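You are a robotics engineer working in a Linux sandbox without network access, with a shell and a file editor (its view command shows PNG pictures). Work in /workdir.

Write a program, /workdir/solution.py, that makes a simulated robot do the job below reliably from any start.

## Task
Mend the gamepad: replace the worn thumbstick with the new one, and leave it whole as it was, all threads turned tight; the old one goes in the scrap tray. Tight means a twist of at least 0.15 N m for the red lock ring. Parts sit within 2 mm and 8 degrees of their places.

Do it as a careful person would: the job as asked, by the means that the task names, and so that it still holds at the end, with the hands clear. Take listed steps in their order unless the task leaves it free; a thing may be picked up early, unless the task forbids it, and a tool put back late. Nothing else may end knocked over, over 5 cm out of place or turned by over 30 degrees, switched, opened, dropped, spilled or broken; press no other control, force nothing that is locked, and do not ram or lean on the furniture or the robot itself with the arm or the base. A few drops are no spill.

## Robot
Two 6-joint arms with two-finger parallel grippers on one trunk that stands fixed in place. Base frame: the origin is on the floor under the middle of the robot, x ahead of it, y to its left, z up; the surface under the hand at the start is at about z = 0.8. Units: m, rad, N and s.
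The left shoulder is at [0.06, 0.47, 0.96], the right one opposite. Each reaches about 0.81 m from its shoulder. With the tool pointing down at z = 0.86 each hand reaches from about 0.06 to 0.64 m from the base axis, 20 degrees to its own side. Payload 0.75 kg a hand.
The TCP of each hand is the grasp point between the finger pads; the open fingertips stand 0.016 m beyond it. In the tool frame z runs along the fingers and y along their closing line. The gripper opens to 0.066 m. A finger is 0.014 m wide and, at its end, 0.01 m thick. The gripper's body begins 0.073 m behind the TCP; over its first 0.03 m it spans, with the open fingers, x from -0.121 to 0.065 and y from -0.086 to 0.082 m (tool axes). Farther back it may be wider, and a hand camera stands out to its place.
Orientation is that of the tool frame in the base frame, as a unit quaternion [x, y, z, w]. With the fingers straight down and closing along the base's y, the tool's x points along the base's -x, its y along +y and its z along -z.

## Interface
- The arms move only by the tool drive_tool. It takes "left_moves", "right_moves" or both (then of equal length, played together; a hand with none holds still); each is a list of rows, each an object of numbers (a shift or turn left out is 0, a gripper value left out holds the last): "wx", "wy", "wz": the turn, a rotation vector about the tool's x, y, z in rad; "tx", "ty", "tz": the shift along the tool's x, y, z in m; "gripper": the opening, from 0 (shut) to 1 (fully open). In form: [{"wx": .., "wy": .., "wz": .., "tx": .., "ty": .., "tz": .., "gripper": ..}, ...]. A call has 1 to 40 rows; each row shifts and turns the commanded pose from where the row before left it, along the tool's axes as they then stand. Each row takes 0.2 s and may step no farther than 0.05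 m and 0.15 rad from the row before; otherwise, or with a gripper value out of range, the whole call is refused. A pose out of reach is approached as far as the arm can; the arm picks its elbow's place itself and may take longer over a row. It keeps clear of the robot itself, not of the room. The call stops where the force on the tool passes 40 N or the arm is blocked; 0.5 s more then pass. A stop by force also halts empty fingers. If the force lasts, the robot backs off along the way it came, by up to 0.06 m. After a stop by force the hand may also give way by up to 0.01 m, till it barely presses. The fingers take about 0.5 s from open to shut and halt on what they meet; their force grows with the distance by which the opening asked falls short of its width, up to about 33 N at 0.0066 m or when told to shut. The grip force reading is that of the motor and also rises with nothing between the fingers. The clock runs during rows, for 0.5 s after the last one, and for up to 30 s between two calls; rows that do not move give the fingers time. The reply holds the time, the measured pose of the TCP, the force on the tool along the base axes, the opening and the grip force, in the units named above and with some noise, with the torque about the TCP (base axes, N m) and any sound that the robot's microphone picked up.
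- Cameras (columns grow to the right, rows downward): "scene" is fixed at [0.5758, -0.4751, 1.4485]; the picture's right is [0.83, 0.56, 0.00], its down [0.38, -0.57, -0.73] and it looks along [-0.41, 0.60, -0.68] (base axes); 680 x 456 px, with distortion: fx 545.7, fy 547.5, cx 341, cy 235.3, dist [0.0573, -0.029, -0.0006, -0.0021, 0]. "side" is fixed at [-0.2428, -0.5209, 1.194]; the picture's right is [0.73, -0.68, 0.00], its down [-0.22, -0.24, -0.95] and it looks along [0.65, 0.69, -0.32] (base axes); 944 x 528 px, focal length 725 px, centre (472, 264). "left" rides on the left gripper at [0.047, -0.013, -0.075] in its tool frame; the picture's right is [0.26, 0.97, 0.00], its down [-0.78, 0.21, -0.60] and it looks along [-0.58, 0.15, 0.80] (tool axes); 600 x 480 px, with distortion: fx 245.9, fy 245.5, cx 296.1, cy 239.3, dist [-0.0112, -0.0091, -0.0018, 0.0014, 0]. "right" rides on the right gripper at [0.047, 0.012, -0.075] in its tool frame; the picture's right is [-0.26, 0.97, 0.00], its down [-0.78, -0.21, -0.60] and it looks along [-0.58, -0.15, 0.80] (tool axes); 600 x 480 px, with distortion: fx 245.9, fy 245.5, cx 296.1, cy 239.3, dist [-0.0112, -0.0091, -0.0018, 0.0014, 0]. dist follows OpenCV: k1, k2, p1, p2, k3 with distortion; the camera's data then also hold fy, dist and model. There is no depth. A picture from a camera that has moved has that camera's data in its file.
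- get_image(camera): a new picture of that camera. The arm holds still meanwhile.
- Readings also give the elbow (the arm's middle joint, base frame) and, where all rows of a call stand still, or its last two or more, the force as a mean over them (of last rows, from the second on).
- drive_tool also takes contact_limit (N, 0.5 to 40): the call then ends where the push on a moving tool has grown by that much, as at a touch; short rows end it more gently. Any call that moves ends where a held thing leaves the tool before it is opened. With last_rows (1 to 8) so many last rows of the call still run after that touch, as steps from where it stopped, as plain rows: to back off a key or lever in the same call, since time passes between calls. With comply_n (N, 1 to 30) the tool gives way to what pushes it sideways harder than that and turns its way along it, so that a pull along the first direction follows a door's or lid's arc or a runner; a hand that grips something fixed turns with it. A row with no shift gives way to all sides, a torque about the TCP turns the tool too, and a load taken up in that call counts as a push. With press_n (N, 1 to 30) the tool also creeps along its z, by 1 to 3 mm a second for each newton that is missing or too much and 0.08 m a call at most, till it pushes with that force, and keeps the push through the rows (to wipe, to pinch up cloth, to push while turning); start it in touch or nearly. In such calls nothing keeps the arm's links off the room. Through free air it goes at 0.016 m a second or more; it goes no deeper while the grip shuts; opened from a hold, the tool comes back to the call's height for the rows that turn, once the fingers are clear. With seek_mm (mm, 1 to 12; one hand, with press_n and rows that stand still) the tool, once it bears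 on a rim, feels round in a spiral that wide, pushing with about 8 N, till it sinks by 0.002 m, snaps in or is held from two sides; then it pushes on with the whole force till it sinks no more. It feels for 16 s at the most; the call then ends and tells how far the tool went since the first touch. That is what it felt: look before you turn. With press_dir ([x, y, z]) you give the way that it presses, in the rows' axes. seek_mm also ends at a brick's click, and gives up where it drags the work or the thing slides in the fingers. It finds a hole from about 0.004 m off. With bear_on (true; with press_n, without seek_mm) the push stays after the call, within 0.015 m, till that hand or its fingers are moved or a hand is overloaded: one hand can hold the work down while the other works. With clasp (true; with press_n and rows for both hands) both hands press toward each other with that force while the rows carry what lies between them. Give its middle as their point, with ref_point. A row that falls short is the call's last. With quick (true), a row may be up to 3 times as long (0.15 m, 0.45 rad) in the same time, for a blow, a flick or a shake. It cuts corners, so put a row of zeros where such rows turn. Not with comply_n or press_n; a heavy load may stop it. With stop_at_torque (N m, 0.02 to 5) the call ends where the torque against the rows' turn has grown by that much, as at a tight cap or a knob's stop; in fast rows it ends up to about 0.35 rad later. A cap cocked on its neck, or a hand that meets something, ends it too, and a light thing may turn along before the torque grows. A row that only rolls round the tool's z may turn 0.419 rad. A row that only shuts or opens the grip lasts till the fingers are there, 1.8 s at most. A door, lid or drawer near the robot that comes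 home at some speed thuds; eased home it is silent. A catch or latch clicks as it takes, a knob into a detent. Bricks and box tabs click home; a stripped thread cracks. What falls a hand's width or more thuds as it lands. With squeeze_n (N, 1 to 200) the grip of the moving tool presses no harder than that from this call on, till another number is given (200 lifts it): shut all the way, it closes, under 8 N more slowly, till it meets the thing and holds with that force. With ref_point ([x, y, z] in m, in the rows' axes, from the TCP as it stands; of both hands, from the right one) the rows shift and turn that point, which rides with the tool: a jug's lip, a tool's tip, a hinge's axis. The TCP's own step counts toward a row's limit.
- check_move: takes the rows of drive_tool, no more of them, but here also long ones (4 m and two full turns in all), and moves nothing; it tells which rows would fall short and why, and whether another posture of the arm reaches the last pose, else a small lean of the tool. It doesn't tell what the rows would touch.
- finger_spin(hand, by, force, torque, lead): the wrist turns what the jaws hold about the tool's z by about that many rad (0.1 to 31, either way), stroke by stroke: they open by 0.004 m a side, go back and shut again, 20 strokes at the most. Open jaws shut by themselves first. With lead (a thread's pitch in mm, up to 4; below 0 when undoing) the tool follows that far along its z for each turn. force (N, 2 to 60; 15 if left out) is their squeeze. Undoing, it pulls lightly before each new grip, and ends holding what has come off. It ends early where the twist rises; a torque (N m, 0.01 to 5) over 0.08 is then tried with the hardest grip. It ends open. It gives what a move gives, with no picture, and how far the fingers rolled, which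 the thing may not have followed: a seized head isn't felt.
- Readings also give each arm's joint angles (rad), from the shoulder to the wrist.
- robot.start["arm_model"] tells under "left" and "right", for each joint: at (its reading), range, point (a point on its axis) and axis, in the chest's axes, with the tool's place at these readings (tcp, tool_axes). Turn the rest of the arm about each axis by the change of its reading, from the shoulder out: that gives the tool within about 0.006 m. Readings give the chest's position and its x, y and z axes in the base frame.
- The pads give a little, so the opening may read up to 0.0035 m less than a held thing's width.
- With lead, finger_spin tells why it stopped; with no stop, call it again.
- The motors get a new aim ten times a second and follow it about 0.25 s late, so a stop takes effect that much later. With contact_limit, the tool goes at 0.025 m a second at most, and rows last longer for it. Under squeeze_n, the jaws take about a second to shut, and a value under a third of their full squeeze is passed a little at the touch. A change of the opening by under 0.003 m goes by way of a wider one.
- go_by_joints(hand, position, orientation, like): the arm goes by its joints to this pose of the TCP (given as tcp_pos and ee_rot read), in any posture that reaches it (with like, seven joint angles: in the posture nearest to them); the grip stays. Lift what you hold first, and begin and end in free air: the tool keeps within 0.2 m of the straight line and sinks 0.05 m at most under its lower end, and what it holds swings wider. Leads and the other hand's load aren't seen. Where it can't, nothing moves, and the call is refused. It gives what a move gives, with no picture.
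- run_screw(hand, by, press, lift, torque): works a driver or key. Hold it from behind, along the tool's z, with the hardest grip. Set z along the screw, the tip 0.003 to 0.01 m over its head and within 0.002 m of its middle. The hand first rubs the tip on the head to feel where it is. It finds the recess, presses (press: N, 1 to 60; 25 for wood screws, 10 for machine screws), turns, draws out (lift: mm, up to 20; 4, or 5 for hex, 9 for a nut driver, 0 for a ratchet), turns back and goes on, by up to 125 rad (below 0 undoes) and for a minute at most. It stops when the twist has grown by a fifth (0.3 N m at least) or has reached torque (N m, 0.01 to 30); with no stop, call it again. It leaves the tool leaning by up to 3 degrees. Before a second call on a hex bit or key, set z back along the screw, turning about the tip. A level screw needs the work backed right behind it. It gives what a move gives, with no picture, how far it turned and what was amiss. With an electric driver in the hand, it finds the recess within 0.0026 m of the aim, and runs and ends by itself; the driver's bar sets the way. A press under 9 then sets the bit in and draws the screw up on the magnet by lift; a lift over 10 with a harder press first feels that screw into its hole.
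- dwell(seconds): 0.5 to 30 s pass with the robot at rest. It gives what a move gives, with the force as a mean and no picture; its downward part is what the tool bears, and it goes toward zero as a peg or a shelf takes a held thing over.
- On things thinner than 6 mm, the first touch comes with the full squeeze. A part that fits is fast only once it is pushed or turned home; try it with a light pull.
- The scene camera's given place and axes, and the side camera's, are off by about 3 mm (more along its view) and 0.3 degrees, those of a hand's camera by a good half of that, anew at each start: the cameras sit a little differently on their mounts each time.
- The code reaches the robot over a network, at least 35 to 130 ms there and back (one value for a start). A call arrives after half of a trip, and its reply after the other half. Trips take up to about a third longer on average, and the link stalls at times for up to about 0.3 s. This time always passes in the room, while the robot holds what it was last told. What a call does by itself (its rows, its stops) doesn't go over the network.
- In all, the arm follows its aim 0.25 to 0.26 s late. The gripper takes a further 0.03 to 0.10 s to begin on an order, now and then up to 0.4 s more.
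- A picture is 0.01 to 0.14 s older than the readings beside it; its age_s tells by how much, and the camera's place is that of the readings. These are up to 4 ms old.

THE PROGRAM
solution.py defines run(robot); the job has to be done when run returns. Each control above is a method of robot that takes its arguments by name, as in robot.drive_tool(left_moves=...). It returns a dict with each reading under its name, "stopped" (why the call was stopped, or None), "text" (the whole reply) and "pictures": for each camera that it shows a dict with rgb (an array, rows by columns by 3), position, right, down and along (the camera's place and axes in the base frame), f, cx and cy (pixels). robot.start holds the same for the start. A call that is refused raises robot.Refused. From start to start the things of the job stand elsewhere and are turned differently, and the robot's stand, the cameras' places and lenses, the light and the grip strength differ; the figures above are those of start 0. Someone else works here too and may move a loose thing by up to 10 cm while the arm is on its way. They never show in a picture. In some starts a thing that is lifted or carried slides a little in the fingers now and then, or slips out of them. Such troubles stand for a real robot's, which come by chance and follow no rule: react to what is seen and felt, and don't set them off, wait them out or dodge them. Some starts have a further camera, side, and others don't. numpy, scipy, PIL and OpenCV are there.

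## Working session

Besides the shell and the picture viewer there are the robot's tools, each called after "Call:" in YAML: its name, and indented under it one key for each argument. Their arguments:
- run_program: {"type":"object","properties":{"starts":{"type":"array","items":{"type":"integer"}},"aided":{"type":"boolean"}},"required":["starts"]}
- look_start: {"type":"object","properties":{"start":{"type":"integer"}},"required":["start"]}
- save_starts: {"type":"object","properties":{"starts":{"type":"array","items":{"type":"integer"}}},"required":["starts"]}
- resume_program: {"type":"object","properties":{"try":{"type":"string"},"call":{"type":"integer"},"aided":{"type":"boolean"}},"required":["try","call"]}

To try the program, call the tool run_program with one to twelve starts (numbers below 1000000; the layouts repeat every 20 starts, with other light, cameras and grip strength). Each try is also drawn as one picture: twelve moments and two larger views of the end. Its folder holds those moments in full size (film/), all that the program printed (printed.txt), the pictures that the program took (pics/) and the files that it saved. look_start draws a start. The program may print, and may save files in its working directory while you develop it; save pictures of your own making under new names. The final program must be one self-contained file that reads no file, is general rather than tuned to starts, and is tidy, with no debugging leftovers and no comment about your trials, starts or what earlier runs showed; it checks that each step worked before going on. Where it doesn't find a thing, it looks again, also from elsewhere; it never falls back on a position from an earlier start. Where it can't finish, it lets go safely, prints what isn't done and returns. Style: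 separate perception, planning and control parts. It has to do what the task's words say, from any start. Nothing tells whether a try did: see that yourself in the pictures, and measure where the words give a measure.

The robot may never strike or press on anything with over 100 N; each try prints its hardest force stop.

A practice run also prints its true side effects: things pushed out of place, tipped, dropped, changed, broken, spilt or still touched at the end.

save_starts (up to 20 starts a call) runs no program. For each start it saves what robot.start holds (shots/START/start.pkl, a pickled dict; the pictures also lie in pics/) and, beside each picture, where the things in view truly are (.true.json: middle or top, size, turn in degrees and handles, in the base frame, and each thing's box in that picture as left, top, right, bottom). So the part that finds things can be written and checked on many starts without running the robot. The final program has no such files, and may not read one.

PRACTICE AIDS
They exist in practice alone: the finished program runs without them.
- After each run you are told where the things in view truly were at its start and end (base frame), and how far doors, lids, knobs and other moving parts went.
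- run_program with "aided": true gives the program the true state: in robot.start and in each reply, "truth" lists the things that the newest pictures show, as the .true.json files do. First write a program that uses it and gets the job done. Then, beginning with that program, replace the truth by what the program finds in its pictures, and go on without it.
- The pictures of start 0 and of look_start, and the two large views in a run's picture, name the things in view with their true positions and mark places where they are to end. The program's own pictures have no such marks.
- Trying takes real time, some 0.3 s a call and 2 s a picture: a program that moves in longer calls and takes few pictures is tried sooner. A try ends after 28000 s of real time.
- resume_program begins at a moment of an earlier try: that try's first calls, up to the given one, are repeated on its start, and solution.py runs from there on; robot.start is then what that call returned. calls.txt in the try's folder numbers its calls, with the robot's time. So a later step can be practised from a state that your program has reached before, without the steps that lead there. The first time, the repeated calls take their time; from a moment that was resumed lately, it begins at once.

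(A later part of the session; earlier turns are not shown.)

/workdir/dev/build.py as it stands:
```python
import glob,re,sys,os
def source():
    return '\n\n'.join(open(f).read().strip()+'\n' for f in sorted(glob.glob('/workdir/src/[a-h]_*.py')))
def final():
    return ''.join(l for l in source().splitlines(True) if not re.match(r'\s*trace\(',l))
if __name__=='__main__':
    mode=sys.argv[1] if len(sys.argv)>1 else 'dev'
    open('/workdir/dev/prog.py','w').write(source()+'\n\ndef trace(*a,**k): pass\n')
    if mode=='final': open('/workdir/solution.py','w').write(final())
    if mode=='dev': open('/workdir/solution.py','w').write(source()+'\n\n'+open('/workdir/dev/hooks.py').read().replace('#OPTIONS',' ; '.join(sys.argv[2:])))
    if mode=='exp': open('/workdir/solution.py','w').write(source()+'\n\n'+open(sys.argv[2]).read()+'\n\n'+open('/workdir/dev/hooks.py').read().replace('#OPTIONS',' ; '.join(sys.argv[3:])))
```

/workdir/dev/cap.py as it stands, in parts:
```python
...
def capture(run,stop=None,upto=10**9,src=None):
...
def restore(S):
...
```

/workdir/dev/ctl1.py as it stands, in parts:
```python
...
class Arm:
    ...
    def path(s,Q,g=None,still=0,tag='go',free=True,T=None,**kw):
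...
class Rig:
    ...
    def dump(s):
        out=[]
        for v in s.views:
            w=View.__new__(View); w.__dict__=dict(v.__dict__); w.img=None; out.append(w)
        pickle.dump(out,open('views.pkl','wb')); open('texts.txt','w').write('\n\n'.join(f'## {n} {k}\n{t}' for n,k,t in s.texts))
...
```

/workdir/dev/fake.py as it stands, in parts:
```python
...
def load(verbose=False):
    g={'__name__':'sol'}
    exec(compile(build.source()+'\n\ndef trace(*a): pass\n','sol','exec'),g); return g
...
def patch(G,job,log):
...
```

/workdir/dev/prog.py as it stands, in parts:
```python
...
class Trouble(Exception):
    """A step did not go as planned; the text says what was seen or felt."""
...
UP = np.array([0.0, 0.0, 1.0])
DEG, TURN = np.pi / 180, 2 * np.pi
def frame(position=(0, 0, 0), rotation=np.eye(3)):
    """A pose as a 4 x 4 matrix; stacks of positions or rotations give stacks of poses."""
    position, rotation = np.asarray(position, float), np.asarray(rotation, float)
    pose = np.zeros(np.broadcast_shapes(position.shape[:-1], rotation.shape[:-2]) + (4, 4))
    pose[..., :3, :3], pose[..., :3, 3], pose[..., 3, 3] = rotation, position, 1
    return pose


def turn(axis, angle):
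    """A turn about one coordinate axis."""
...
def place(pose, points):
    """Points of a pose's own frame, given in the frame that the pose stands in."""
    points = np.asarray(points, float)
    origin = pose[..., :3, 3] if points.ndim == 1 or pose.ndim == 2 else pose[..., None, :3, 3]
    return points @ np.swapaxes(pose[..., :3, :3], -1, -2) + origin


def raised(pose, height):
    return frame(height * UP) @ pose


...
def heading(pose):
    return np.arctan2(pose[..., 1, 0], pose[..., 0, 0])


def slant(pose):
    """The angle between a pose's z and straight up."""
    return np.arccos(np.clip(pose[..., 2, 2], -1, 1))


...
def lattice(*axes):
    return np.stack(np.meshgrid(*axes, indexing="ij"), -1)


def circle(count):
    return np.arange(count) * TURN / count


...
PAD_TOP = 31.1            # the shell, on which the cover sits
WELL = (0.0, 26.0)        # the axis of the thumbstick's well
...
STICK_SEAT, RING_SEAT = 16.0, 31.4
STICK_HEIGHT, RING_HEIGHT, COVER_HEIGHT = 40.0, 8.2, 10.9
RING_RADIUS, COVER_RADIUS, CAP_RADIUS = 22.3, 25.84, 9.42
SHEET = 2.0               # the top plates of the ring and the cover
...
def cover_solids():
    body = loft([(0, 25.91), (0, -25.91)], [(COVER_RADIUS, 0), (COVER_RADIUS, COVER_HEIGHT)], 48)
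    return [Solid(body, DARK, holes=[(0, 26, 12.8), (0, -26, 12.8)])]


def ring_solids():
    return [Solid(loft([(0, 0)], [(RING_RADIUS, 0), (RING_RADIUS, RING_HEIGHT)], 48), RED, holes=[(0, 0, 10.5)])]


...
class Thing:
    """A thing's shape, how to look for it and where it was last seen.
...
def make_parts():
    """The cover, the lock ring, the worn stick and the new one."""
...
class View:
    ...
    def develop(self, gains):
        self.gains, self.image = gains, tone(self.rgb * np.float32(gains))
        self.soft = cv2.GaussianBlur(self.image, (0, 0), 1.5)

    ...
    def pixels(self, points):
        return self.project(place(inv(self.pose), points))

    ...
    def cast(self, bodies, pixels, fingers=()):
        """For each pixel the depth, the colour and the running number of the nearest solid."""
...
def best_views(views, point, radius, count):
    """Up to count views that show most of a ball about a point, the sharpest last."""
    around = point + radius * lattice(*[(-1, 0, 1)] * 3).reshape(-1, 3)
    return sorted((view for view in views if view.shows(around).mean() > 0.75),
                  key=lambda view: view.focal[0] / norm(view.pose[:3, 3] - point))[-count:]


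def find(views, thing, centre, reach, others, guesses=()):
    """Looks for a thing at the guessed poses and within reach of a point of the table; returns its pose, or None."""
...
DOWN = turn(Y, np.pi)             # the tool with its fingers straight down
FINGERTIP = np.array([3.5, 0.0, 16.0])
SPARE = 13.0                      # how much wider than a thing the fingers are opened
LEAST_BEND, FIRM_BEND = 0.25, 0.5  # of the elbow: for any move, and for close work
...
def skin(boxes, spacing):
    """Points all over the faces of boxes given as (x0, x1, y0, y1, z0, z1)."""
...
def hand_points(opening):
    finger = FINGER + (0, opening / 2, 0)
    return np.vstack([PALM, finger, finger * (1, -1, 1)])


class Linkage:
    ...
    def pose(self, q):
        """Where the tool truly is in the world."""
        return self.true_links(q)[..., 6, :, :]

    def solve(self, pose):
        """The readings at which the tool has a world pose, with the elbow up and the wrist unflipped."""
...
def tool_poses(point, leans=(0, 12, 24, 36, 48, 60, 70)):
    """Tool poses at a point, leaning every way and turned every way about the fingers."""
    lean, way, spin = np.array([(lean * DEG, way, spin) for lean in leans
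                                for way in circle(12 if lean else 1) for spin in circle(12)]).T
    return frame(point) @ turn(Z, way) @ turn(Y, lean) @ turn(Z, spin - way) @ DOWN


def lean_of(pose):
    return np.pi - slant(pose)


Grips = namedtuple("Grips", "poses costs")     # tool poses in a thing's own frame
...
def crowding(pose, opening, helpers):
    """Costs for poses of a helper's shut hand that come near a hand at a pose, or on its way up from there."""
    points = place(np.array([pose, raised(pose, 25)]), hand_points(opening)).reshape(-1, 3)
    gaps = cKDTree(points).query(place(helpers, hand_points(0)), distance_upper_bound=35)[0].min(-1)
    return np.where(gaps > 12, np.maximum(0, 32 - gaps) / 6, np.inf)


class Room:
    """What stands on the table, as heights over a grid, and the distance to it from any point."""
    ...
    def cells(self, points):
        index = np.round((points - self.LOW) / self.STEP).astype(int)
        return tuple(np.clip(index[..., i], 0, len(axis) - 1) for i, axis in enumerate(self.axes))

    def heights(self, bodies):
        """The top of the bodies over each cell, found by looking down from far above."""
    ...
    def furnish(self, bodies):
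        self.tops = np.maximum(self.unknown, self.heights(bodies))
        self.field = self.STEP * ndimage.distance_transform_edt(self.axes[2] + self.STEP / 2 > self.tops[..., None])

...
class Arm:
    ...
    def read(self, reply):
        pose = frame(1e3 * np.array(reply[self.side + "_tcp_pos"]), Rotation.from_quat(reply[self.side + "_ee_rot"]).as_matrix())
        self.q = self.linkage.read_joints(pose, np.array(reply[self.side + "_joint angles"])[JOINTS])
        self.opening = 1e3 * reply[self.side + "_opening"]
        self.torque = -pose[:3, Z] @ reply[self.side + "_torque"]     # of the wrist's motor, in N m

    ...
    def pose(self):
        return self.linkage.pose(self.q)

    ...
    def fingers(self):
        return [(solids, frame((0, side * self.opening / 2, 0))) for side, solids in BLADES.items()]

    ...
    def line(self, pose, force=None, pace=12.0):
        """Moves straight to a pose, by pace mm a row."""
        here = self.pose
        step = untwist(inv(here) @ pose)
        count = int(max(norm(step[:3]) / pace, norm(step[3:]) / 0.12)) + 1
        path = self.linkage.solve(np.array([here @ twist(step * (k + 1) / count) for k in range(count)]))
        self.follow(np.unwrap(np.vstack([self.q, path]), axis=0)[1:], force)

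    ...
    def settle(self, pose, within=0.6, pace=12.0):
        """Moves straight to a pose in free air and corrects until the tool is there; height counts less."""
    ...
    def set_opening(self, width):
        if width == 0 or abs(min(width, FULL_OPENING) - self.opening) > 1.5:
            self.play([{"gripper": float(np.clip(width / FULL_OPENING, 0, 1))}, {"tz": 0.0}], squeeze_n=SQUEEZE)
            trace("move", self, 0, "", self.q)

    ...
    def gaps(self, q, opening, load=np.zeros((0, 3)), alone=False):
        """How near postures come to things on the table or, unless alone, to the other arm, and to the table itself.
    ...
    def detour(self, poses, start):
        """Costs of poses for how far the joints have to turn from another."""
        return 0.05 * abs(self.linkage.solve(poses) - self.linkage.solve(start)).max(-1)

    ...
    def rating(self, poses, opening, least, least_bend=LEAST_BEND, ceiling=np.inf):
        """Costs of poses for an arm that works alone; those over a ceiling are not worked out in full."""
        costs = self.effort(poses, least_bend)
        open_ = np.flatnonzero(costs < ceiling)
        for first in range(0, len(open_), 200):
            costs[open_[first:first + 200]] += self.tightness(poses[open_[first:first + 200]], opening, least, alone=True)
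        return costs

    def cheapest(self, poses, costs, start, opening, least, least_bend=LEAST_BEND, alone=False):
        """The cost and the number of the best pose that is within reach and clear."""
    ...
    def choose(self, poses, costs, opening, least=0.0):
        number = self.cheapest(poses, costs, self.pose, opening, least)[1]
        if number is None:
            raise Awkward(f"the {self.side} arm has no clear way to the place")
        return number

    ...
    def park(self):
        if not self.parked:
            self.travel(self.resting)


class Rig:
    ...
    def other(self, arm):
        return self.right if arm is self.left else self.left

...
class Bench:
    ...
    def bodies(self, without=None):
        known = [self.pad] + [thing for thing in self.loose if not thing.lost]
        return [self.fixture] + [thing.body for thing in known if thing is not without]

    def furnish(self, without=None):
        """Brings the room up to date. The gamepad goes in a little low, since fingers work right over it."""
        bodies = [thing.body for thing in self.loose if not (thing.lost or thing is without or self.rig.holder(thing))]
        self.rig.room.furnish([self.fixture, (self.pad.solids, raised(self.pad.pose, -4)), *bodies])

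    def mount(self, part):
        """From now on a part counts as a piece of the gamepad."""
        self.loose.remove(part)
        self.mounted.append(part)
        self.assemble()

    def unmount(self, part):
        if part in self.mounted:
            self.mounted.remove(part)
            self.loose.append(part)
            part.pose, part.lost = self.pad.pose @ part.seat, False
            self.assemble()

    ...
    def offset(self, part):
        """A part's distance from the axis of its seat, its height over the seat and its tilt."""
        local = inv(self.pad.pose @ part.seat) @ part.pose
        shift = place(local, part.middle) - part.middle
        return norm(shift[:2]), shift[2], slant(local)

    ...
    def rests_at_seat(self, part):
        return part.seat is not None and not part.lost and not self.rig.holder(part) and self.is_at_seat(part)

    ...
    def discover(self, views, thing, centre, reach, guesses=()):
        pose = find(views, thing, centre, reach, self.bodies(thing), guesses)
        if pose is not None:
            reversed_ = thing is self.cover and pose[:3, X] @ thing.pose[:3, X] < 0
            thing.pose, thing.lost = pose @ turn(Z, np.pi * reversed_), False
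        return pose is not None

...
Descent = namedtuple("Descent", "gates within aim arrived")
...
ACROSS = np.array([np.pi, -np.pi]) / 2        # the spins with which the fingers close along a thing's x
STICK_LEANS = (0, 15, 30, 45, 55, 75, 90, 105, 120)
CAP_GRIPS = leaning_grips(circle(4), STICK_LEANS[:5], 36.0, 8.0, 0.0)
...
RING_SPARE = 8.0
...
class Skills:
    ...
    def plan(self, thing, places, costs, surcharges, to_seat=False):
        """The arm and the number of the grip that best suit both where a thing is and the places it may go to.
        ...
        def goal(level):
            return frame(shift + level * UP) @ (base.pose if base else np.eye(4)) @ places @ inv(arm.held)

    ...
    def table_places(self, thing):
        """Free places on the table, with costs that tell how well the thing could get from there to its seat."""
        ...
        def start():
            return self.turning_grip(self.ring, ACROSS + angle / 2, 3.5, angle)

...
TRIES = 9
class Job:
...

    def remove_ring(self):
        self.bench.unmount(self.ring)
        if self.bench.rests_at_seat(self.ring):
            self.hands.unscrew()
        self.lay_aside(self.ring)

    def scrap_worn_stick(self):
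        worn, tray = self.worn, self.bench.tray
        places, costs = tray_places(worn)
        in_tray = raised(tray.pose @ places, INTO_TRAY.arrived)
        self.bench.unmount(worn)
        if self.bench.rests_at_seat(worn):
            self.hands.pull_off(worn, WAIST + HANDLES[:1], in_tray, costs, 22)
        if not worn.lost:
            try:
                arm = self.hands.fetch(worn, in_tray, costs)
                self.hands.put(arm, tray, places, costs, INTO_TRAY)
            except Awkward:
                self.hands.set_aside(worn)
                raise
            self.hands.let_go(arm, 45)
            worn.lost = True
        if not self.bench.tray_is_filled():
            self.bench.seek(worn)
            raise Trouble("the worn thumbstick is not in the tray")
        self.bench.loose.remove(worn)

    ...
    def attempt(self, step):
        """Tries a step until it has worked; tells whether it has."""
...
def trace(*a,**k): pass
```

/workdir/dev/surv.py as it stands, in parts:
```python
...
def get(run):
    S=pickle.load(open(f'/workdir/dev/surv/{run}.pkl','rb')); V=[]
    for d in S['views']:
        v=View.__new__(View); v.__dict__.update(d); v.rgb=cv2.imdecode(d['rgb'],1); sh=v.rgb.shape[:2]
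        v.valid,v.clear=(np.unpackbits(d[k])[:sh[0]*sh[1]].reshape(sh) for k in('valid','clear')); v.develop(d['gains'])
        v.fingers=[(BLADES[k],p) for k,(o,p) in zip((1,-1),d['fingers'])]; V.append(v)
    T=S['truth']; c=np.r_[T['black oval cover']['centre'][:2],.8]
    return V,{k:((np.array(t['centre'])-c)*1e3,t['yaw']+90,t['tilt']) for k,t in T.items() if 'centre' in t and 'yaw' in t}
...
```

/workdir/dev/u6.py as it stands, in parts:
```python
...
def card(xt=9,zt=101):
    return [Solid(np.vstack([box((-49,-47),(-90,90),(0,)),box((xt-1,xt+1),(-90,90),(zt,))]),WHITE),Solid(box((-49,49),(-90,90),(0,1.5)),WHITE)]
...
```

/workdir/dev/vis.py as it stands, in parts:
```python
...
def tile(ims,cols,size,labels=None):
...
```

```bash
cd /workdir && cat > dev/ed.py <<'E'
def sub(name,a,b,n=1):
    import glob
    p=glob.glob(f'/workdir/src/{name}_*.py')[0]; s=open(p).read()
    assert s.count(a)>=1,(name,a[:60]); assert n==0 or s.count(a)==n,(name,s.count(a),a[:60])
    open(p,'w').write(s.replace(a,b))
E
cd dev && python - <<'E'
from ed import sub
# ---- grips carry their width; rim grips
sub('d','''Grips = namedtuple("Grips", "poses costs")     # tool poses in a thing's own frame


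def upright_grips(spins, tip_height):
    """Grips from straight above, with the wrist on the thing's axis."""
    return Grips(frame((tip_height + FINGERTIP[2]) * UP) @ turn(Z, np.array(spins)) @ DOWN, np.zeros(len(spins)))


def leaning_grips(spins, leans, level, beyond, cost, lift=0.0):
''','''Grips = namedtuple("Grips", "poses costs width")     # tool poses in a thing's own frame, and what lies between the fingers


def upright_grips(width, spins, tip_height):
    """Grips from straight above, with the wrist on the thing's axis."""
    return Grips(frame((tip_height + FINGERTIP[2]) * UP) @ turn(Z, np.array(spins)) @ DOWN, np.zeros(len(spins)), width)


def leaning_grips(width, spins, leans, level, beyond, cost, lift=0.0):
''')
sub('d','''    return Grips(aims @ turn(Z, spin) @ turn(Y, lean) @ DOWN @ frame(beyond * UP - FINGERTIP), cost + 0.5 * abs(lean))


def joined(*grips):
    return Grips(*map(np.concatenate, zip(*grips)))
''','''    return Grips(aims @ turn(Z, spin) @ turn(Y, lean) @ DOWN @ frame(beyond * UP - FINGERTIP), cost + 0.5 * abs(lean), width)


def joined(*grips):
    poses, costs, widths = zip(*grips)
    return Grips(np.concatenate(poses), np.concatenate(costs), widths[0])


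def rim_grips(holes, radius, height):
    """Pinches with one finger in a hole of a flat thing and one outside it; each hole's y points to the outer wall."""
    pinches = leaning_grips(RIM_WIDTH, circle(2), (0, 20, 38), height - SHEET / 2, 4.5, 3.0)
    return joined(*[pinches._replace(poses=hole @ frame((0, radius - RIM_WIDTH / 2, 0)) @ pinches.poses) for hole in holes])
''')
sub('b','''RING_RADIUS, COVER_RADIUS, CAP_RADIUS = 22.3, 25.84, 9.42
''','''RING_RADIUS, COVER_RADIUS, CAP_RADIUS = 22.3, 25.84, 9.42
STICK_WIDTH, RIM_WIDTH = 19.5, 14.0       # between the fingers; a rim is that round a hole of the ring or the cover
''')
sub('b','''    A part of the gamepad also has its seat there, its width between the fingers and its ways of resting on a table.
    """

    def __init__(self, name, solids, cue, seat=None, width=None, rests=(np.eye(4),)):
        self.name, self.solids, self.cue, self.width, self.rests = name, solids, cue, width, np.array(rests)
''','''    A part of the gamepad also has its seat there and its ways of resting on a table.
    """

    def __init__(self, name, solids, cue, seat=None, rests=(np.eye(4),)):
        self.name, self.solids, self.cue, self.rests = name, solids, cue, np.array(rests)
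''')
sub('b','(*WELL, STICK_SEAT), 19.5, [np.eye(4), *lying])','(*WELL, STICK_SEAT), [np.eye(4), *lying])')
sub('b','''    return (Thing("cover", cover_solids(), cover, PAD_TOP * UP, 2 * COVER_RADIUS),
            Thing("lock ring", ring_solids(), ring, (*WELL, RING_SEAT), 2 * RING_RADIUS),
''','''    return (Thing("cover", cover_solids(), cover, PAD_TOP * UP), Thing("lock ring", ring_solids(), ring, (*WELL, RING_SEAT)),
''')
sub('e','''        self.thing, self.held = None, np.eye(4)             # what the hand carries, and its pose in the hand
''','''        self.thing, self.held = None, np.eye(4)             # what the hand carries, and its pose in the hand
        self.width = 0.0                                    # the opening at which it was gripped
''')
sub('e','self.opening < self.thing.width - 6','self.opening < self.width - 5')
sub('e','''    def grip(self, thing):
        self.set_opening(0)
        if abs(self.opening - thing.width + 1) > 4:
            raise Trouble(f"the fingers shut to {self.opening:.0f} mm on the {thing.name}, not to {thing.width:.0f}")
        self.thing, self.held = thing, inv(self.pose) @ thing.pose
''','''    def grip(self, thing, width):
        self.set_opening(0)
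        if abs(self.opening - width + 1) > 4:
            raise Trouble(f"the fingers shut to {self.opening:.0f} mm on the {thing.name}, not to {width:.0f}")
        self.thing, self.held, self.width = thing, inv(self.pose) @ thing.pose, min(self.opening, width - 1)
''')
sub('g','''CAP_GRIPS = leaning_grips(circle(4), STICK_LEANS[:5], 36.0, 8.0, 0.0)
BODY_GRIPS = leaning_grips(circle(4), STICK_LEANS, 17.0, 0.0, 0.0, lift=3.7)        # these stay over the well's rim
ROUGH_GRIPS = joined(BODY_GRIPS, leaning_grips(circle(4), STICK_LEANS, 14.5, 0.0, 0.2),
                     leaning_grips(circle(4), STICK_LEANS, 12.0, -2.0, 0.4), leaning_grips(circle(8), STICK_LEANS, 36.5, 3.0, 1.0))
SEATED_COVER_GRIPS = upright_grips(ACROSS, 4.5)
COVER_GRIPS = joined(SEATED_COVER_GRIPS, leaning_grips(ACROSS, (20, 38), 7.5, 3.0, 2.0))
RING_GRIPS = joined(upright_grips(circle(12), 3.0), leaning_grips(circle(12), (20, 38), 5.8, 2.5, 2.0))
''','''CAP_GRIPS = leaning_grips(STICK_WIDTH, circle(4), STICK_LEANS[:5], 36.0, 8.0, 0.0)
BODY_GRIPS = leaning_grips(STICK_WIDTH, circle(4), STICK_LEANS, 17.0, 0.0, 0.0, lift=3.7)     # these stay over the well's rim
ROUGH_GRIPS = joined(BODY_GRIPS, leaning_grips(STICK_WIDTH, circle(4), STICK_LEANS, 14.5, 0.0, 0.2),
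                     leaning_grips(STICK_WIDTH, circle(4), STICK_LEANS, 12.0, -2.0, 0.4),
                     leaning_grips(STICK_WIDTH, circle(8), STICK_LEANS, 36.5, 3.0, 1.0))
SEATED_COVER_GRIPS = upright_grips(2 * COVER_RADIUS, ACROSS, 4.5)
COVER_GRIPS = joined(SEATED_COVER_GRIPS, leaning_grips(2 * COVER_RADIUS, ACROSS, (20, 38), 7.5, 3.0, 2.0))
COVER_RIM_GRIPS = rim_grips([turn(Z, end) @ frame((*WELL, 0)) @ turn(Z, way * DEG) for end in circle(2) for way in range(-90, 91, 45)],
                            COVER_RADIUS, COVER_HEIGHT)
RING_GRIPS = joined(upright_grips(2 * RING_RADIUS, circle(12), 3.0), leaning_grips(2 * RING_RADIUS, circle(12), (20, 38), 5.8, 2.5, 2.0))
RING_RIM_GRIPS = rim_grips(turn(Z, circle(12)), RING_RADIUS, RING_HEIGHT)
''')
sub('g','ONTO_TABLE = Descent((7.0,), 2.0, -7.0, 7.0)','ONTO_TABLE = Descent((10.0,), 2.0, -10.0, 13.0)')
sub('g','''        """The ways to hold a thing: for setting it in, or else just for taking it from where it is."""
        seated = self.bench.rests_at_seat(thing) and not to_seat
        if thing is self.ring:
            return RING_GRIPS
        if thing is self.bench.cover:
            return SEATED_COVER_GRIPS if seated else COVER_GRIPS
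        return CAP_GRIPS if seated else BODY_GRIPS if to_seat else ROUGH_GRIPS
''','''        """The sets of grips for a thing: to set it in, to take it off its seat, or else just to move it."""
        if thing is self.ring:
            setting, taking, moving = [RING_GRIPS], [RING_GRIPS], [RING_GRIPS, RING_RIM_GRIPS]
        elif thing is self.bench.cover:
            setting, taking, moving = [COVER_GRIPS], [SEATED_COVER_GRIPS], [COVER_GRIPS, COVER_RIM_GRIPS]
        else:
            setting, taking, moving = [BODY_GRIPS], [CAP_GRIPS], [ROUGH_GRIPS]
        return setting if to_seat else taking if self.bench.rests_at_seat(thing) else moving
''')
sub('g','''        """The arm and the number of the grip that best suit both where a thing is and the places it may go to.
''','''        """The arm, the set of grips and the number in it that best suit both where a thing is and the places it may go to.
''')
sub('g','''        grips, opening, offers = self.grips(thing, to_seat), thing.width + SPARE, []
        takes, least_bend = thing.pose @ grips.poses, FIRM_BEND if to_seat else LEAST_BEND
        self.bench.furnish(thing)
        for arm, surcharge in surcharges.items():
''','''        least_bend, offers = FIRM_BEND if to_seat else LEAST_BEND, []
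        self.bench.furnish(thing)
        for (arm, surcharge), grips in product(surcharges.items(), self.grips(thing, to_seat)):
            takes, opening = thing.pose @ grips.poses, grips.width + SPARE
''')
sub('g','''                cost, best = arm.cheapest(puts, costs + own[number], takes[number], opening, -2, least_bend, alone=True)
                offers.append((cost + arm.detour(takes[number], arm.pose), arm, number, best))
        self.bench.furnish()
        cost, arm, number, best = min(offers, key=lambda offer: offer[0], default=(np.inf, None, None, None))
''','''                cost = arm.cheapest(puts, costs + own[number], takes[number], opening, -2, least_bend, alone=True)[0]
                offers.append((cost + arm.detour(takes[number], arm.pose), arm, grips, number))
        self.bench.furnish()
        cost, arm, grips, number = min(offers, key=lambda offer: offer[0], default=(np.inf, None, None, None))
''')
sub('g','''        trace("note", "plan", thing.name, arm.side, cost, takes[number], places[best] @ grips.poses[number])
        return arm, number

    def take_hold(self, arm, thing, pose, spare=SPARE):
''','''        trace("note", "plan", thing.name, arm.side, cost, grips.width, thing.pose @ grips.poses[number])
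        return arm, grips, number

    def take_hold(self, arm, thing, pose, width, spare=SPARE):
''')
sub('g','thing.width + spare','width + spare',2)
sub('g','''        self.close_on(arm, thing, pose)

    @staticmethod
    def close_on(arm, thing, pose):
        """Shuts the fingers at a pose; the thing gives way along their closing line."""
        arm.settle(pose, 0.8, 2)
        arm.grip(thing)
        arm.held[Y, 3] -= place(arm.held, thing.middle)[Y]
''','''        self.close_on(arm, thing, pose, width)

    @staticmethod
    def close_on(arm, thing, pose, width):
        """Shuts the fingers at a pose; a thing that they span gives way along their closing line."""
        arm.settle(pose, 0.8, 2)
        arm.grip(thing, width)
        if width > RIM_WIDTH:
            arm.held[Y, 3] -= place(arm.held, thing.middle)[Y]
''')
sub('g','''            arm, number = self.plan(thing, places, costs, dict.fromkeys(self.rig.arms, 0.0), to_seat)
            self.rig.other(arm).park()
            self.take_hold(arm, thing, thing.pose @ self.grips(thing, to_seat).poses[number])
''','''            arm, grips, number = self.plan(thing, places, costs, dict.fromkeys(self.rig.arms, 0.0), to_seat)
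            self.rig.other(arm).park()
            self.take_hold(arm, thing, thing.pose @ grips.poses[number], grips.width)
''')
sub('g','''        helper, takes, poses = self.rig.other(puller), part.pose @ self.grips(part).poses, self.pad.pose @ stances
''','''        helper, grips = self.rig.other(puller), self.grips(part)[0]
        takes, poses = part.pose @ grips.poses, self.pad.pose @ stances
''')
sub('g','crowding(take, part.width + SPARE, poses[within])','crowding(take, grips.width + SPARE, poses[within])')
sub('g','        puller, number = self.plan(part','        puller, grips, number = self.plan(part')
sub('g','self.take_hold(puller, part, part.pose @ self.grips(part).poses[number])','self.take_hold(puller, part, part.pose @ grips.poses[number], grips.width)')
sub('g','''        places = places[arm.choose(goal(descent.arrived if base else 4.0), costs, arm.opening + SPARE, -2)]
''','''        if not base:    # fingers that stand out under the thing meet the table before it does
            drops = np.clip(-place(goal(0), hand_points(arm.opening + SPARE))[..., Z].min(-1), 0, 12)
            places, costs = frame(drops[:, None] * UP) @ places, costs + drops / 4
        places = places[arm.choose(goal(descent.arrived if base else 1.0), costs, arm.opening + SPARE, -2)]
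''')
sub('g','''        opening = thing.width + SPARE
        seats, onward = raised(self.pad.pose @ thing.seat, 7) @ turn(Z, circle(4)), np.full(len(places), 12.0)
        for arm, (grip, cost) in product(self.rig.arms, zip(*self.grips(thing, to_seat=True))):
''','''        grips = self.grips(thing, to_seat=True)[0]
        opening = grips.width + SPARE
        seats, onward = raised(self.pad.pose @ thing.seat, 7) @ turn(Z, circle(4)), np.full(len(places), 12.0)
        for arm, (grip, cost) in product(self.rig.arms, zip(grips.poses, grips.costs)):
''')
sub('g','upright_grips(spins, tip_height).poses','upright_grips(0, spins, tip_height).poses')
sub('g','self.bench.offset(stick)[1] + 30, angle))','self.bench.offset(stick)[1] + 30, angle), STICK_WIDTH)')
sub('g','self.take_hold(arm, self.ring, start(), RING_SPARE)','self.take_hold(arm, self.ring, start(), RING_GRIPS.width, RING_SPARE)')
sub('g','self.close_on(arm, self.ring, start())','self.close_on(arm, self.ring, start(), RING_GRIPS.width)')
# ---- the block under the stick
sub('f','[self.card, self.tray, self.block, self.new]','[self.card, self.tray, self.new, self.block]')
sub('f','''        """Looks for each loose thing in the views; one that another hid gets a second chance."""
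        for thing in 2 * self.loose:
            if thing.lost:
                self.discover(views, thing, np.zeros(3), 330)
''','''        """Looks for each loose thing in the views; one that another hid gets a second chance."""
        for thing in 2 * self.loose:
            plugged = thing is self.block and not self.new.lost and slant(self.new.pose) < 0.1 and self.new.pose[Z, 3] > 2
            under_stick = frame(self.new.pose[:3, 3] * (1, 1, 0)) @ turn(Z, heading(self.new.pose))
            if thing.lost:
                self.discover(views, thing, np.zeros(3), 330, [under_stick] * bool(plugged))
''')
# ---- leeway
sub('e','''        """Costs of poses for a lack of room; infinite where there is less than the least."""
        gap, height = self.gaps(self.linkage.solve(poses), opening, alone=alone)
        return np.where((gap > least) & (height > 0), np.maximum(0, least + 10 - gap) / 8, np.inf)
''','''        """Costs of poses for a lack of room; infinite where it falls short of the least by more than the rig's leeway."""
        gap, height = self.gaps(self.linkage.solve(poses), opening, alone=alone)
        short = np.maximum(0, np.maximum(least - gap, -height))
        return np.where(short <= self.rig.leeway, np.maximum(0, least + 10 - gap) / 8 + 2 * short, np.inf)
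''')
sub('e','''        self.robot, self.room, self.heard = robot, Room(), ""
''','''        self.robot, self.room, self.heard = robot, Room(), ""
        self.leeway = 0.0         # how much of its safety margins a plan may give up
''')
sub('h','''        for number in range(TRIES):
            try:
''','''        for number in range(TRIES):
            self.rig.leeway = np.clip(number - 1, 0, 4)
            try:
''')
E
grep -n "\.width" ../src/*.py | grep -v grips.width | cut -c1-140; cd ..; python dev/build.py lib; sed -n 1,200p dev/fake2.py | head -40
```

```text
../src/e_control.py:41:        self.width = 0.0                                    # the opening at which it was gripped
../src/e_control.py:67:        return self.thing is not None and self.opening < self.width - 5
../src/e_control.py:250:        self.thing, self.held, self.width = thing, inv(self.pose) @ thing.pose, min(self.opening, width - 1)
../src/g_skills.py:329:            self.take_hold(arm, self.ring, start(), RING_GRIPS.width, RING_SPARE)
../src/g_skills.py:333:            self.close_on(arm, self.ring, start(), RING_GRIPS.width)
import sys; sys.path.insert(0,'/workdir/dev')
from cap import *
import prog,fake
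np.set_printoptions(precision=0,suppress=True)
def go(name,edit=None,stages=('plug_in_new_stick','screw_ring_tight','press_cover_on')):
    J,V=load(name); log=[]
    def tr(kind,*a):
        if kind=='note' and a[0]=='plan': log.append(f'  plan {a[1]} {a[2]} {a[3]:.1f} lean {lean_of(a[4])*57.3:.0f}/{lean_of(a[5])*57.3:.0f} {a[4][:3,3]} to {a[5][:3,3]} z {a[5][:3,2]*100}')
    prog.trace=tr
    if edit: edit(J)
    if not hasattr(prog,'patched'): prog.patched=[]; fake.patch(prog,J,prog.patched)
    for s in stages:
        for k in range(4):
            try: getattr(J,s)(); break
            except Awkward as e: log.append(f'  AWK {e}')
            finally: log+=list({l.split(" in ")[-1]:l for l in prog.patched}.values()); prog.patched.clear()
        else: log.append('FAIL'); break
    return log
if __name__=='__main__':
    for n in sys.argv[1:]: print(n); print('\n'.join(go(n)))
```

```bash
cd /workdir/dev && python - <<'E'
from ed import sub
sub('d','''def tool_poses(point, leans=(0, 12, 24, 36, 48, 60, 70)):
    """Tool poses at a point, leaning every way and turned every way about the fingers."""
    lean, way, spin = np.array([(lean * DEG, way, spin) for lean in leans
                                for way in circle(12 if lean else 1) for spin in circle(12)]).T
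''','''def tool_poses(point, leans=(0, 12, 24, 36, 48, 60, 70), ways=12):
    """Tool poses at a point, leaning every way and turned every way about the fingers."""
    lean, way, spin = np.array([(lean * DEG, way, spin) for lean in leans
                                for way in circle(ways if lean else 1) for spin in circle(12)]).T
''')
sub('d','tool_poses((0, 0, 0), (30, 40, 48, 55))','tool_poses((0, 0, 0), (30, 36, 42, 48, 55), 24)')
E
cd ..; python dev/build.py lib; cat dev/fake.py | head -60; cat > dev/capall.py <<'E'
import sys,os; sys.path.insert(0,'/workdir/dev')
from cap import *
import build,re
os.makedirs('/workdir/dev/states',exist_ok=True)
runs=sorted(os.path.basename(os.path.dirname(f)) for f in glob.glob('/workdir/runs/04*/log.pkl'))
for r in runs[int(sys.argv[1])::2]:
    out=f'/workdir/dev/states/{r[9:]}.pkl'
    if os.path.exists(out): continue
    S=capture(r,stop='remove_cover'); S['views']=[]
    pickle.dump(S,open(out,'wb')); print(r,[k for k,(p,l) in S['things'].items() if l and k not in S['mounted']])
E
(OMP_NUM_THREADS=1 python dev/capall.py 0 &  OMP_NUM_THREADS=1 python dev/capall.py 1; wait) 2>&1 | grep -v DIFFERS | grep -v '\[\]$'; ls dev/states | wc -l
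```

```text
"""planning-only dry run: ideal arms, perception replaced by truth"""
import sys,time; sys.path.insert(0,'/workdir/dev')
import build,pickle,json,numpy as np
def load(verbose=False):
    g={'__name__':'sol'}
    exec(compile(build.source()+'\n\ndef trace(*a): pass\n','sol','exec'),g); return g
def things(i):
    T={}
    import glob
    for f in glob.glob(f'/workdir/shots/{i}/pics/*.true.json'):
        d=json.load(open(f)); d=d if isinstance(d,list) else d.get('things',d)
        for t in d: T[t['name']]=t
    return T
def setup(g,i):
    from types import SimpleNamespace as NS
    G=NS(**g); st=pickle.load(open(f'/workdir/shots/{i}/start.pkl','rb')); T=things(i)
    G.Arm.fit_mount=lambda s,p: np.linalg.inv(s.linkage.read_pose(s.q))@G.camera_pose(p)
    job=G.Job(NS(start=st)); b=job.bench; rig=job.rig
    c=np.r_[T['black oval cover']['centre'][:2],.8]*1e3
    for a in rig.arms: a.linkage.base=G.frame(-c)
    def put(th,name,dz=None,dyaw=90):
        t=T[name]; R=G.turn(2,(t['yaw']+dyaw)*G.DEG)
        p=np.array(t['centre'])*1e3-c
        if th is b.new and t['tilt']>5: R=G.turn(2,(t['yaw']+dyaw)*G.DEG)@G.turn(1,t['tilt']*G.DEG); th.pose=G.frame(p)@R@G.frame(-th.middle)
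        else: th.pose=G.frame([p[0],p[1],max(0,p[2]-th.middle[2]) if th is b.new else 0])@R
        th.lost=False
    put(b.tray,'scrap tray');put(b.block,'spare part block');put(b.card,'repair card');put(b.new,'new thumbstick'); b.pad.lost=False
    b.assemble(); room=rig.room
    bare=(room.floor[...,0]>-130)&(room.floor[...,1]>-310)&(room.floor[...,0]<200)
    p=np.array(T['blue parts tray']['centre'])*1e3-c; bare&=np.linalg.norm(room.floor[...,:2]-p[:2],axis=-1)>35
    bare&=room.heights(b.bodies())==0
    room.chart(bare,b.bodies(),room.SHORT); b.furnish()
    return G,job
def patch(G,job,log):
    def follow(s,path,force=None,**o):
        path=np.array(path); load=G.place(s.held,s.thing.points) if s.thing and len(path)>6 and not o and abs(path[-1]-s.q)[:5].max()>.2 else np.zeros((0,3))
        gap,h=s.gaps(path,s.opening,load); bad=np.isinf(s.linkage.strain(s.linkage.pose(path))).any()
        if gap.min()<-2.5 or h.min()<0 or bad: log.append(f'   {s.side[0]} gap {gap.min():.0f} h {h.min():.0f} bad {bad} in {sys._getframe(2).f_code.co_name}/{sys._getframe(1).f_code.co_name}')
        s.q=path[-1].copy()
        if o: s.n=getattr(s,'n',0)+1
        if o and s.n>=9: raise G.Stopped('torque')
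    G.Arm.follow=follow; G.Arm.get_in_step=lambda s: None
    G.Arm.set_opening=lambda s,w: setattr(s,'opening',min(w,66.3))
    def grip(s,t): s.opening=t.width; s.thing=t; s.held=np.linalg.inv(s.pose)@t.pose
    G.Arm.grip=grip; G.Bench.tray_is_filled=lambda s: s.approach(s.nearest(s.tray.pose[:3,3]),s.tray.pose[:3,3],180,80,130) or True; G.Rig.latched=True
    G.Arm.wring=lambda s,w: 1
    st=G.Arm.steer
    def steer(s,pose,way=-1,by_shoulder=False):
        if s.thing:
            low=G.place(pose@s.held,s.thing.points)[:,2].min()
            if low<0: pose=G.raised(pose,-low)
        s.line(pose); return True
    G.Arm.steer=steer
    def sight(s,arm,*th):
        if arm.thing: arm.thing.pose=arm.pose@arm.held
    G.Bench.sight=sight
    ph=G.Skills.push_home
    def push(s,part,*a): ph(s,part,*a); part.pose=s.pad.pose@part.seat; s.k=getattr(s,'k',0)+1; part.pose=G.raised(part.pose,7*(s.k==1)); return 7*(s.k==1)
    G.Skills.push_home=push
if __name__=='__main__':
24
```

```bash
cd /workdir && sed -i 's/def grip(s,t): s.opening=t.width; s.thing=t;/def grip(s,t,w): s.opening=s.width=w; s.thing=t;/' dev/fake.py && cat > dev/fake3.py <<'E'
"""dry run of the whole job from the states after the first look round"""
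import sys,io,contextlib; sys.path.insert(0,'/workdir/dev')
from cap import *
import prog,fake
np.set_printoptions(precision=0,suppress=True)
STAGES=('remove_cover','remove_ring','scrap_worn_stick','plug_in_new_stick','screw_ring_tight','press_cover_on')
def state(name): return restore(pickle.load(open(f'/workdir/dev/states/{name}.pkl','rb')))[0]
def go(J,stages=STAGES,edits={}):
    log=[]
    def tr(kind,*a):
        if kind=='note' and a[0]=='plan': log.append(f'{a[1].split()[0][:5]}:{a[2][0]}{a[3]:.1f}/{lean_of(a[5])*57.3:.0f}'+('R' if a[4]==RIM_WIDTH else ''))
        if kind=='note' and a[0]=='TROUBLE': log.append(f'[{a[1]}]')
    prog.trace=tr
    if not hasattr(prog,'patched'): prog.patched=[]; fake.patch(prog,J,prog.patched)
    for s in stages:
        if s in edits: edits[s](J)
        with contextlib.redirect_stdout(io.StringIO()): ok=J.attempt(getattr(J,s))
        log+=[' '.join(l.split()) for l in {l.split(" in ")[-1]:l for l in prog.patched}.values() if 'bad True' in l or int(l.split()[2])<-4 or int(l.split()[4])<-1]; prog.patched.clear()
        if not ok: log.append('FAIL'); break
    return log
if __name__=='__main__':
    names=sorted(os.path.basename(f)[:-4] for f in glob.glob('/workdir/dev/states/*.pkl')) if (os:=__import__('os')) else 0
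    for n in names[int(sys.argv[1])::2]:
        t=time.time(); print(n,' '.join(go(state(n))),round(time.time()-t),flush=True)
E
(OMP_NUM_THREADS=1 python dev/fake3.py 0 >/tmp/a0 2>&1 &  OMP_NUM_THREADS=1 python dev/fake3.py 1 >/tmp/a1 2>&1; wait); sort /tmp/a0 /tmp/a1 | cut -c1-260
```

```text
143 cover:l3.0/0 worn:l5.1/30 new:l0.1/3 lock:l0.0/0 cover:l0.1/0 14
144 cover:l2.8/0 worn:r2.4/30 new:l0.6/15 lock:l0.1/0 cover:l0.5/0 34
145 cover:l3.2/0 worn:r2.2/30 new:l0.2/1 lock:l0.1/0 cover:l0.1/0 39
147 cover:l2.1/0 worn:r2.8/45 new:l0.5/0 lock:l0.0/0 cover:l0.1/0 22
151 cover:l2.0/0 worn:r2.9/45 new:l1.3/45 lock:l0.1/0 cover:l0.1/0 23
154 cover:l2.0/0 worn:l4.4/30 new:l0.1/1 lock:l0.1/0 cover:l0.1/0 14
155 cover:l2.1/0 worn:r2.3/30 new:l0.4/15 lock:l0.1/0 cover:l0.1/0 26
156 cover:l2.0/0 worn:l4.3/30 l gap -5 h 64 bad False in settle/line new:l2.5/19 [no hand can take the new thumbstick to its place] new:l1.4/45 lock:l0.1/0 cover:l0.1/0 24
159 cover:l2.6/0 worn:r2.3/30 new:l3.3/4 [no hand can take the new thumbstick to its place] new:l1.3/45 lock:l0.0/0 cover:l0.1/0 36
162 cover:l2.1/0 worn:r2.3/30 new:r5.7/31 [no hand can take the new thumbstick to its place] new:l1.9/45 lock:l0.1/0 cover:l0.1/0 33
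169 cover:l2.1/0 worn:r2.8/45 new:l0.3/15 lock:l0.1/0 cover:l0.1/0 33
170 cover:l2.2/0 worn:r2.3/30 new:l0.6/1 lock:l0.1/0 cover:l0.1/0 33
200 cover:l2.0/0 worn:r2.7/45 new:l0.1/0 lock:l0.1/0 cover:l0.1/0 31
201 cover:l2.2/0 worn:r2.4/30 new:l0.3/15 lock:l0.0/0 cover:l0.1/0 32
202 cover:l2.1/0 worn:r2.3/30 new:r5.6/30 [no hand can take the new thumbstick to its place] new:l1.9/45 lock:l0.1/0 cover:l0.1/0 34
203 cover:l3.0/0 worn:l4.9/30 new:l0.1/2 lock:l0.0/0 cover:l0.1/0 13
204 cover:l2.7/0 worn:r2.4/30 new:l0.6/15 lock:l0.1/0 cover:l0.5/0 31
205 cover:l3.2/0 worn:r2.2/30 new:l0.3/15 lock:l0.1/0 cover:l0.1/0 38
206 cover:l4.1/0 worn:r2.3/30 new:l0.1/1 lock:l0.1/0 cover:l0.9/0 42
207 cover:l2.1/0 worn:r2.8/45 new:l0.2/0 lock:l0.0/0 cover:l0.1/0 23
208 cover:l3.5/0 worn:r2.2/30 new:l0.3/15 lock:l0.1/0 cover:l0.1/0 40
209 cover:l2.1/0 worn:r2.8/45 new:l0.3/16 lock:l0.0/0 cover:l0.1/0 27
210 cover:l2.2/0 worn:r2.3/30 new:l0.1/2 lock:l0.1/0 cover:l0.1/0 25
211 cover:l2.0/0 worn:r3.0/45 new:l1.3/45 lock:l0.1/0 cover:l0.1/0 24
```

```bash
cd /workdir && cat > dev/fake4.py <<'E'
"""planner stress test: a part lies anywhere"""
import sys,os; sys.path.insert(0,'/workdir/dev')
from fake3 import *
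names=sorted(os.path.basename(f)[:-4] for f in glob.glob('/workdir/dev/states/*.pkl'))
def dense(th):
    if 'stick' in th.name: return np.vstack([skin([(s.points[:,0].min(),s.points[:,0].max(),s.points[:,1].min(),s.points[:,1].max(),s.points[:,2].min(),s.points[:,2].max())],3)*(1 if k<3 else (.85,.85,1)) for k,s in enumerate(th.solids)])
    p=th.points; g=lattice(np.arange(-52,53,3.),np.arange(-52,53,3.),[p[:,2].max()-2]).reshape(-1,3)
    s=th.solids[0]; ok=((g@s.faces[:,:3].T+s.faces[:,3])<0).all(1)
    for x,y,r in s.holes: ok&=norm(g[:,:2]-(x,y),axis=1)>r
    side=np.array([(x*25.8,y,z) for x in(-1,1) for y in range(-25,26,4) for z in(0,10.9)]) if th.name=='cover' else np.zeros((0,3))
    return np.vstack([p,g[ok],side])
def drop(J,th,xy,rng):
    room=J.rig.room; tops=np.maximum(room.unknown*.5,room.heights(J.bench.bodies(th))); P=dense(th)
    base=turn(Z,rng.uniform(0,TURN))
    if 'stick' in th.name: base=base@(th.rests[1] if rng.random()<.6 else np.eye(4))*1.0
    base[:3,3]=0
    tl=np.r_[0,np.repeat(np.arange(4,66,4),24)]*DEG; way=np.r_[0,np.tile(circle(24),16)]
    R=frame((*xy,0))@turn(Z,way)@turn(Y,tl)@turn(Z,-way)@base@frame(-th.middle)
    pts=place(R,P); need=(tops[room.cells(pts)[:2]]-pts[...,2]).max(1)
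    k=need.argmin(); return raised(R[k],need[k])
def case(seed,kind):
    rng=np.random.default_rng(seed); n=names[rng.integers(len(names))]; J=state(n); b=J.bench
    off={'cover':[],'ring':[J.cover],'new':[J.cover,J.ring],'worn':[J.cover,J.ring]}[kind]; th=getattr(J,kind)
    for p in (J.cover,J.ring,J.worn): b.unmount(p); p.lost=True
    if kind!='worn': b.loose.remove(J.worn)
    if kind in('cover','ring'): b.mount(J.new)
    if kind=='cover': b.mount(J.ring)
    for p in off:
        pl,c=J.hands.table_places(p); p.pose,p.lost=pl[(c+J.rig.left.rating(pl@RING_GRIPS.poses[0],60,0)).argmin()],False
    while True:
        xy=rng.uniform((-105,-190 if kind in('new','worn') else -110),(150,190))
        if norm(xy-WELL)>12 and norm(xy-b.card.pose[:2,3])>0 and J.rig.room.heights([b.card.body])[J.rig.room.cells(np.r_[xy,0])[:2]]==0: break
    th.pose,th.lost=drop(J,th,xy,rng),False; b.furnish()
    return n,J,th,{'cover':'press_cover_on','ring':'screw_ring_tight','new':'plug_in_new_stick','worn':'scrap_worn_stick'}[kind]
if __name__=='__main__':
    kind=sys.argv[1]
    for seed in range(int(sys.argv[2]),int(sys.argv[3])):
        n,J,th,stage=case(seed,kind); d=f'{seed} {n} {place(th.pose,th.middle)} s{slant(th.pose)/DEG:.0f}'; t=time.time()
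        log=go(J,(stage,)); short=[l.replace('no hand can take the ','NH ').replace(' to its place','').replace(' thumbstick','') for l in log]
        print(d,' '.join(dict.fromkeys(short)),len([l for l in log if l[0]=='[']),round(time.time()-t),flush=True)
E
(OMP_NUM_THREADS=1 timeout 560 python dev/fake4.py cover 0 40 >/tmp/a0 2>&1 &  OMP_NUM_THREADS=1 timeout 560 python dev/fake4.py ring 0 40 >/tmp/a1 2>&1; wait); for f in /tmp/a0 /tmp/a1; do wc -l $f; grep -E 'FAIL|gap|Error' $f | cut -c1-200; grep -c 'R ' $f; done
```

```text
40 /tmp/a0
10
40 /tmp/a1
5
```

```bash
cd /workdir && grep 'R ' /tmp/a0 | head -5 | cut -c1-150; (OMP_NUM_THREADS=1 timeout 570 python dev/fake4.py new 0 50 >/tmp/a0 2>&1 &  OMP_NUM_THREADS=1 timeout 570 python dev/fake4.py worn 0 50 >/tmp/a1 2>&1; wait); for f in /tmp/a0 /tmp/a1; do wc -l $f; grep -E 'FAIL|gap|Error' $f | cut -c1-170; done
```

```text
7 210 [124. 123.  25.] s32 cover:l3.9/16R [NH cover] cover:l0.1/0 1 4
12 202 [136. -53.   5.] s0 cover:l3.6/0R [NH cover] cover:l0.0/0 1 4
15 210 [103.  -7.   5.] s0 cover:l3.6/0R [NH cover] cover:l0.1/0 1 4
16 200 [  5. -82.  34.] s32 cover:l4.3/15R [NH cover] cover:l0.2/0 1 4
21 156 [ 49. 103.  21.] s36 cover:l3.8/36R [NH cover] cover:l0.1/0 1 4
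50 /tmp/a0
1 170 [137. -72.  15.] s64 new:l1.2/34 l gap -6 h 33 bad False in settle/line 0 1
3 207 [-45. 114.  14.] s99 [NH new] new:l16.7/50 new:l1.4/45 l gap -7 h 1 bad False in steer/line 5 34
19 202 [131. -86.  10.] s94 [NH new] FAIL 9 47
34 144 [117. -98.  10.] s90 [NH new] FAIL 9 40
37 147 [ 74. -69.  15.] s64 new:l1.7/19 l gap -6 h 34 bad False in settle/line 0 1
50 /tmp/a1
1 170 [137. -72.  15.] s64 worn:l1.5/34 l gap -6 h 33 bad False in settle/line 0 1
8 205 [147. -69.  15.] s64 worn:l3.0/26 l gap -5 h 10 bad False in steer/line l gap -5 h 10 bad False in release/relax 0 1
10 206 [-52. 125.  16.] s90 worn:r5.6/30 r gap -9 h -6 bad True in steer/line r gap -9 h -6 bad True in release/relax r gap -6 h -0 bad False in let_go/line 0 2
18 209 [ 78. -83.  15.] s64 worn:l2.9/39 l gap 23 h 49 bad True in take_hold/travel l gap 22 h 43 bad True in rise/line l gap 13 h 50 bad True in put/travel 0 1
19 202 [131. -86.  10.] s94 [NH worn] FAIL 9 48
23 143 [-76.  58.  11.] s95 worn:l3.9/8 l gap -8 h 10 bad False in steer/line l gap -8 h 10 bad False in release/relax 0 1
30 145 [   4. -155.   15.] s64 worn:r2.5/11 r gap -2 h 15 bad True in steer/line r gap -2 h 15 bad True in release/relax r gap 2 h 21 bad True in let_go/line 0 1
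34 144 [117. -98.  10.] s90 [NH worn] FAIL 9 47
35 145 [ 12. 165.  21.] s94 worn:l2.8/4 l gap -5 h 11 bad False in steer/line l gap -5 h 11 bad False in release/relax 0 1
36 162 [ -3. 150.  18.] s64 worn:l2.5/19 l gap 10 h 30 bad True in steer/line l gap 10 h 30 bad True in release/relax 0 1
37 147 [ 74. -69.  15.] s64 worn:l1.7/19 l gap -6 h 34 bad False in settle/line 0 1
```

```bash
cd /workdir && cat > dev/z7.py <<'E'
"""find() on survey views with a part pasted in at a random resting pose"""
import sys,os; sys.path.insert(0,'/workdir/dev')
from fake4 import *
import surv
def paste(v,th,others,rng):
    c=v.pixels(place(th.pose,th.points)); lo=np.maximum(c.min(0).astype(int)-3,0); hi=np.minimum(c.max(0).astype(int)+4,v.size)
    if (hi<=lo).any(): return
    px=lattice(np.arange(lo[1],hi[1],.5)-.25,np.arange(lo[0],hi[0],.5)-.25)[...,::-1]; sh=px.shape[:2]
    d,col,lab=v.cast([th.body,*others],px.reshape(-1,2),v.fingers); own=((lab>=0)&(lab<len(th.solids))).reshape(sh)
    rgb=np.array([s.rgb for s in th.solids],float)[np.clip(lab,0,len(th.solids)-1)].reshape(*sh,3)*rng.uniform(.6,1.1)/np.array(v.gains)
    f=lambda a: cv2.GaussianBlur(cv2.resize(a.astype(np.float32),(sh[1]//2,sh[0]//2),interpolation=cv2.INTER_AREA),(0,0),.7)
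    a=f(own)[...,None]; s=np.s_[lo[1]:hi[1],lo[0]:hi[0]]
    v.rgb[s]=np.clip(v.rgb[s]*(1-a)+f(rgb*own[...,None])+a*rng.normal(0,3,a.shape),0,255); v.develop(v.gains)
def trial(seed,kind):
    rng=np.random.default_rng(seed); n=names[rng.integers(len(names))]; J=state(n); b=J.bench
    V=surv.get([r for r in surv.RUNS if r.endswith(n)][0])[0][1:]
    th=dict(zip(('cover','ring','worn','new'),make_parts()))[kind]
    while True:
        xy=rng.uniform((-85,-100),(105,130))
        if norm(xy-WELL)>40 and norm(xy+WELL)>40 and J.rig.room.heights([b.card.body])[J.rig.room.cells(np.r_[xy,0])[:2]]==0: break
    th.pose=drop(J,th,xy,rng); others=b.bodies()
    for v in V: paste(v,th,others,rng)
    V=best_views(V,place(th.pose,th.middle),40,4); notes=[]; prog.trace=lambda *a: notes.append(a)
    t=time.time(); p=find(V,th,np.r_[xy+rng.uniform(-50,50,2),0],140,others)
    err=np.inf if p is None else norm(place(p,th.middle)-place(th.pose,th.middle))+20*norm(p[:3,2]-th.pose[:3,2])
    return err,f'{seed} {n} {place(th.pose,th.middle)} s{slant(th.pose)/DEG:.0f} err {err:.0f} views {len(V)} fits {len(notes)} best {max([x[4] for x in notes],default=0):.2f} t{time.time()-t:.0f}',time.time()-t
if __name__=='__main__':
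    R=[trial(s,sys.argv[1]) for s in range(int(sys.argv[2]))]
    print(sys.argv[1],'ok',sum(r[0]<5 for r in R),'wrong',sum(5<=r[0]<np.inf for r in R),'of',len(R),'mean time',round(np.mean([r[2] for r in R]),1))
    for r in [r for r in R if r[0]>=5][:int(sys.argv[3])]: print(r[1])
E
(OMP_NUM_THREADS=1 timeout 570 python dev/z7.py cover 40 8 >/tmp/a0 2>&1 &  OMP_NUM_THREADS=1 timeout 570 python dev/z7.py ring 40 8 >/tmp/a1 2>&1; wait); cat /tmp/a0 /tmp/a1
```

```text
cover ok 34 wrong 4 of 40 mean time 0.9
11 147 [-80. -66.  43.] s40 err 118 views 4 fits 4 best 0.86 t2
22 206 [-47. -80.  30.] s52 err 110 views 4 fits 4 best 1.00 t2
26 208 [-40. -84.  30.] s48 err inf views 4 fits 7 best 0.25 t2
33 209 [ 23. 109.  31.] s64 err 133 views 4 fits 4 best 0.92 t2
38 154 [-38.  66.  38.] s32 err 87 views 4 fits 2 best 0.67 t1
39 211 [ 17. -69.  40.] s20 err inf views 4 fits 16 best 0.39 t5
ring ok 37 wrong 0 of 40 mean time 0.2
30 145 [ -3. -79.  35.] s20 err inf views 4 fits 1 best 0.00 t0
38 154 [-38.  66.  31.] s20 err inf views 4 fits 0 best 0.00 t0
39 211 [ 17. -69.  39.] s20 err inf views 4 fits 0 best 0.00 t0
```

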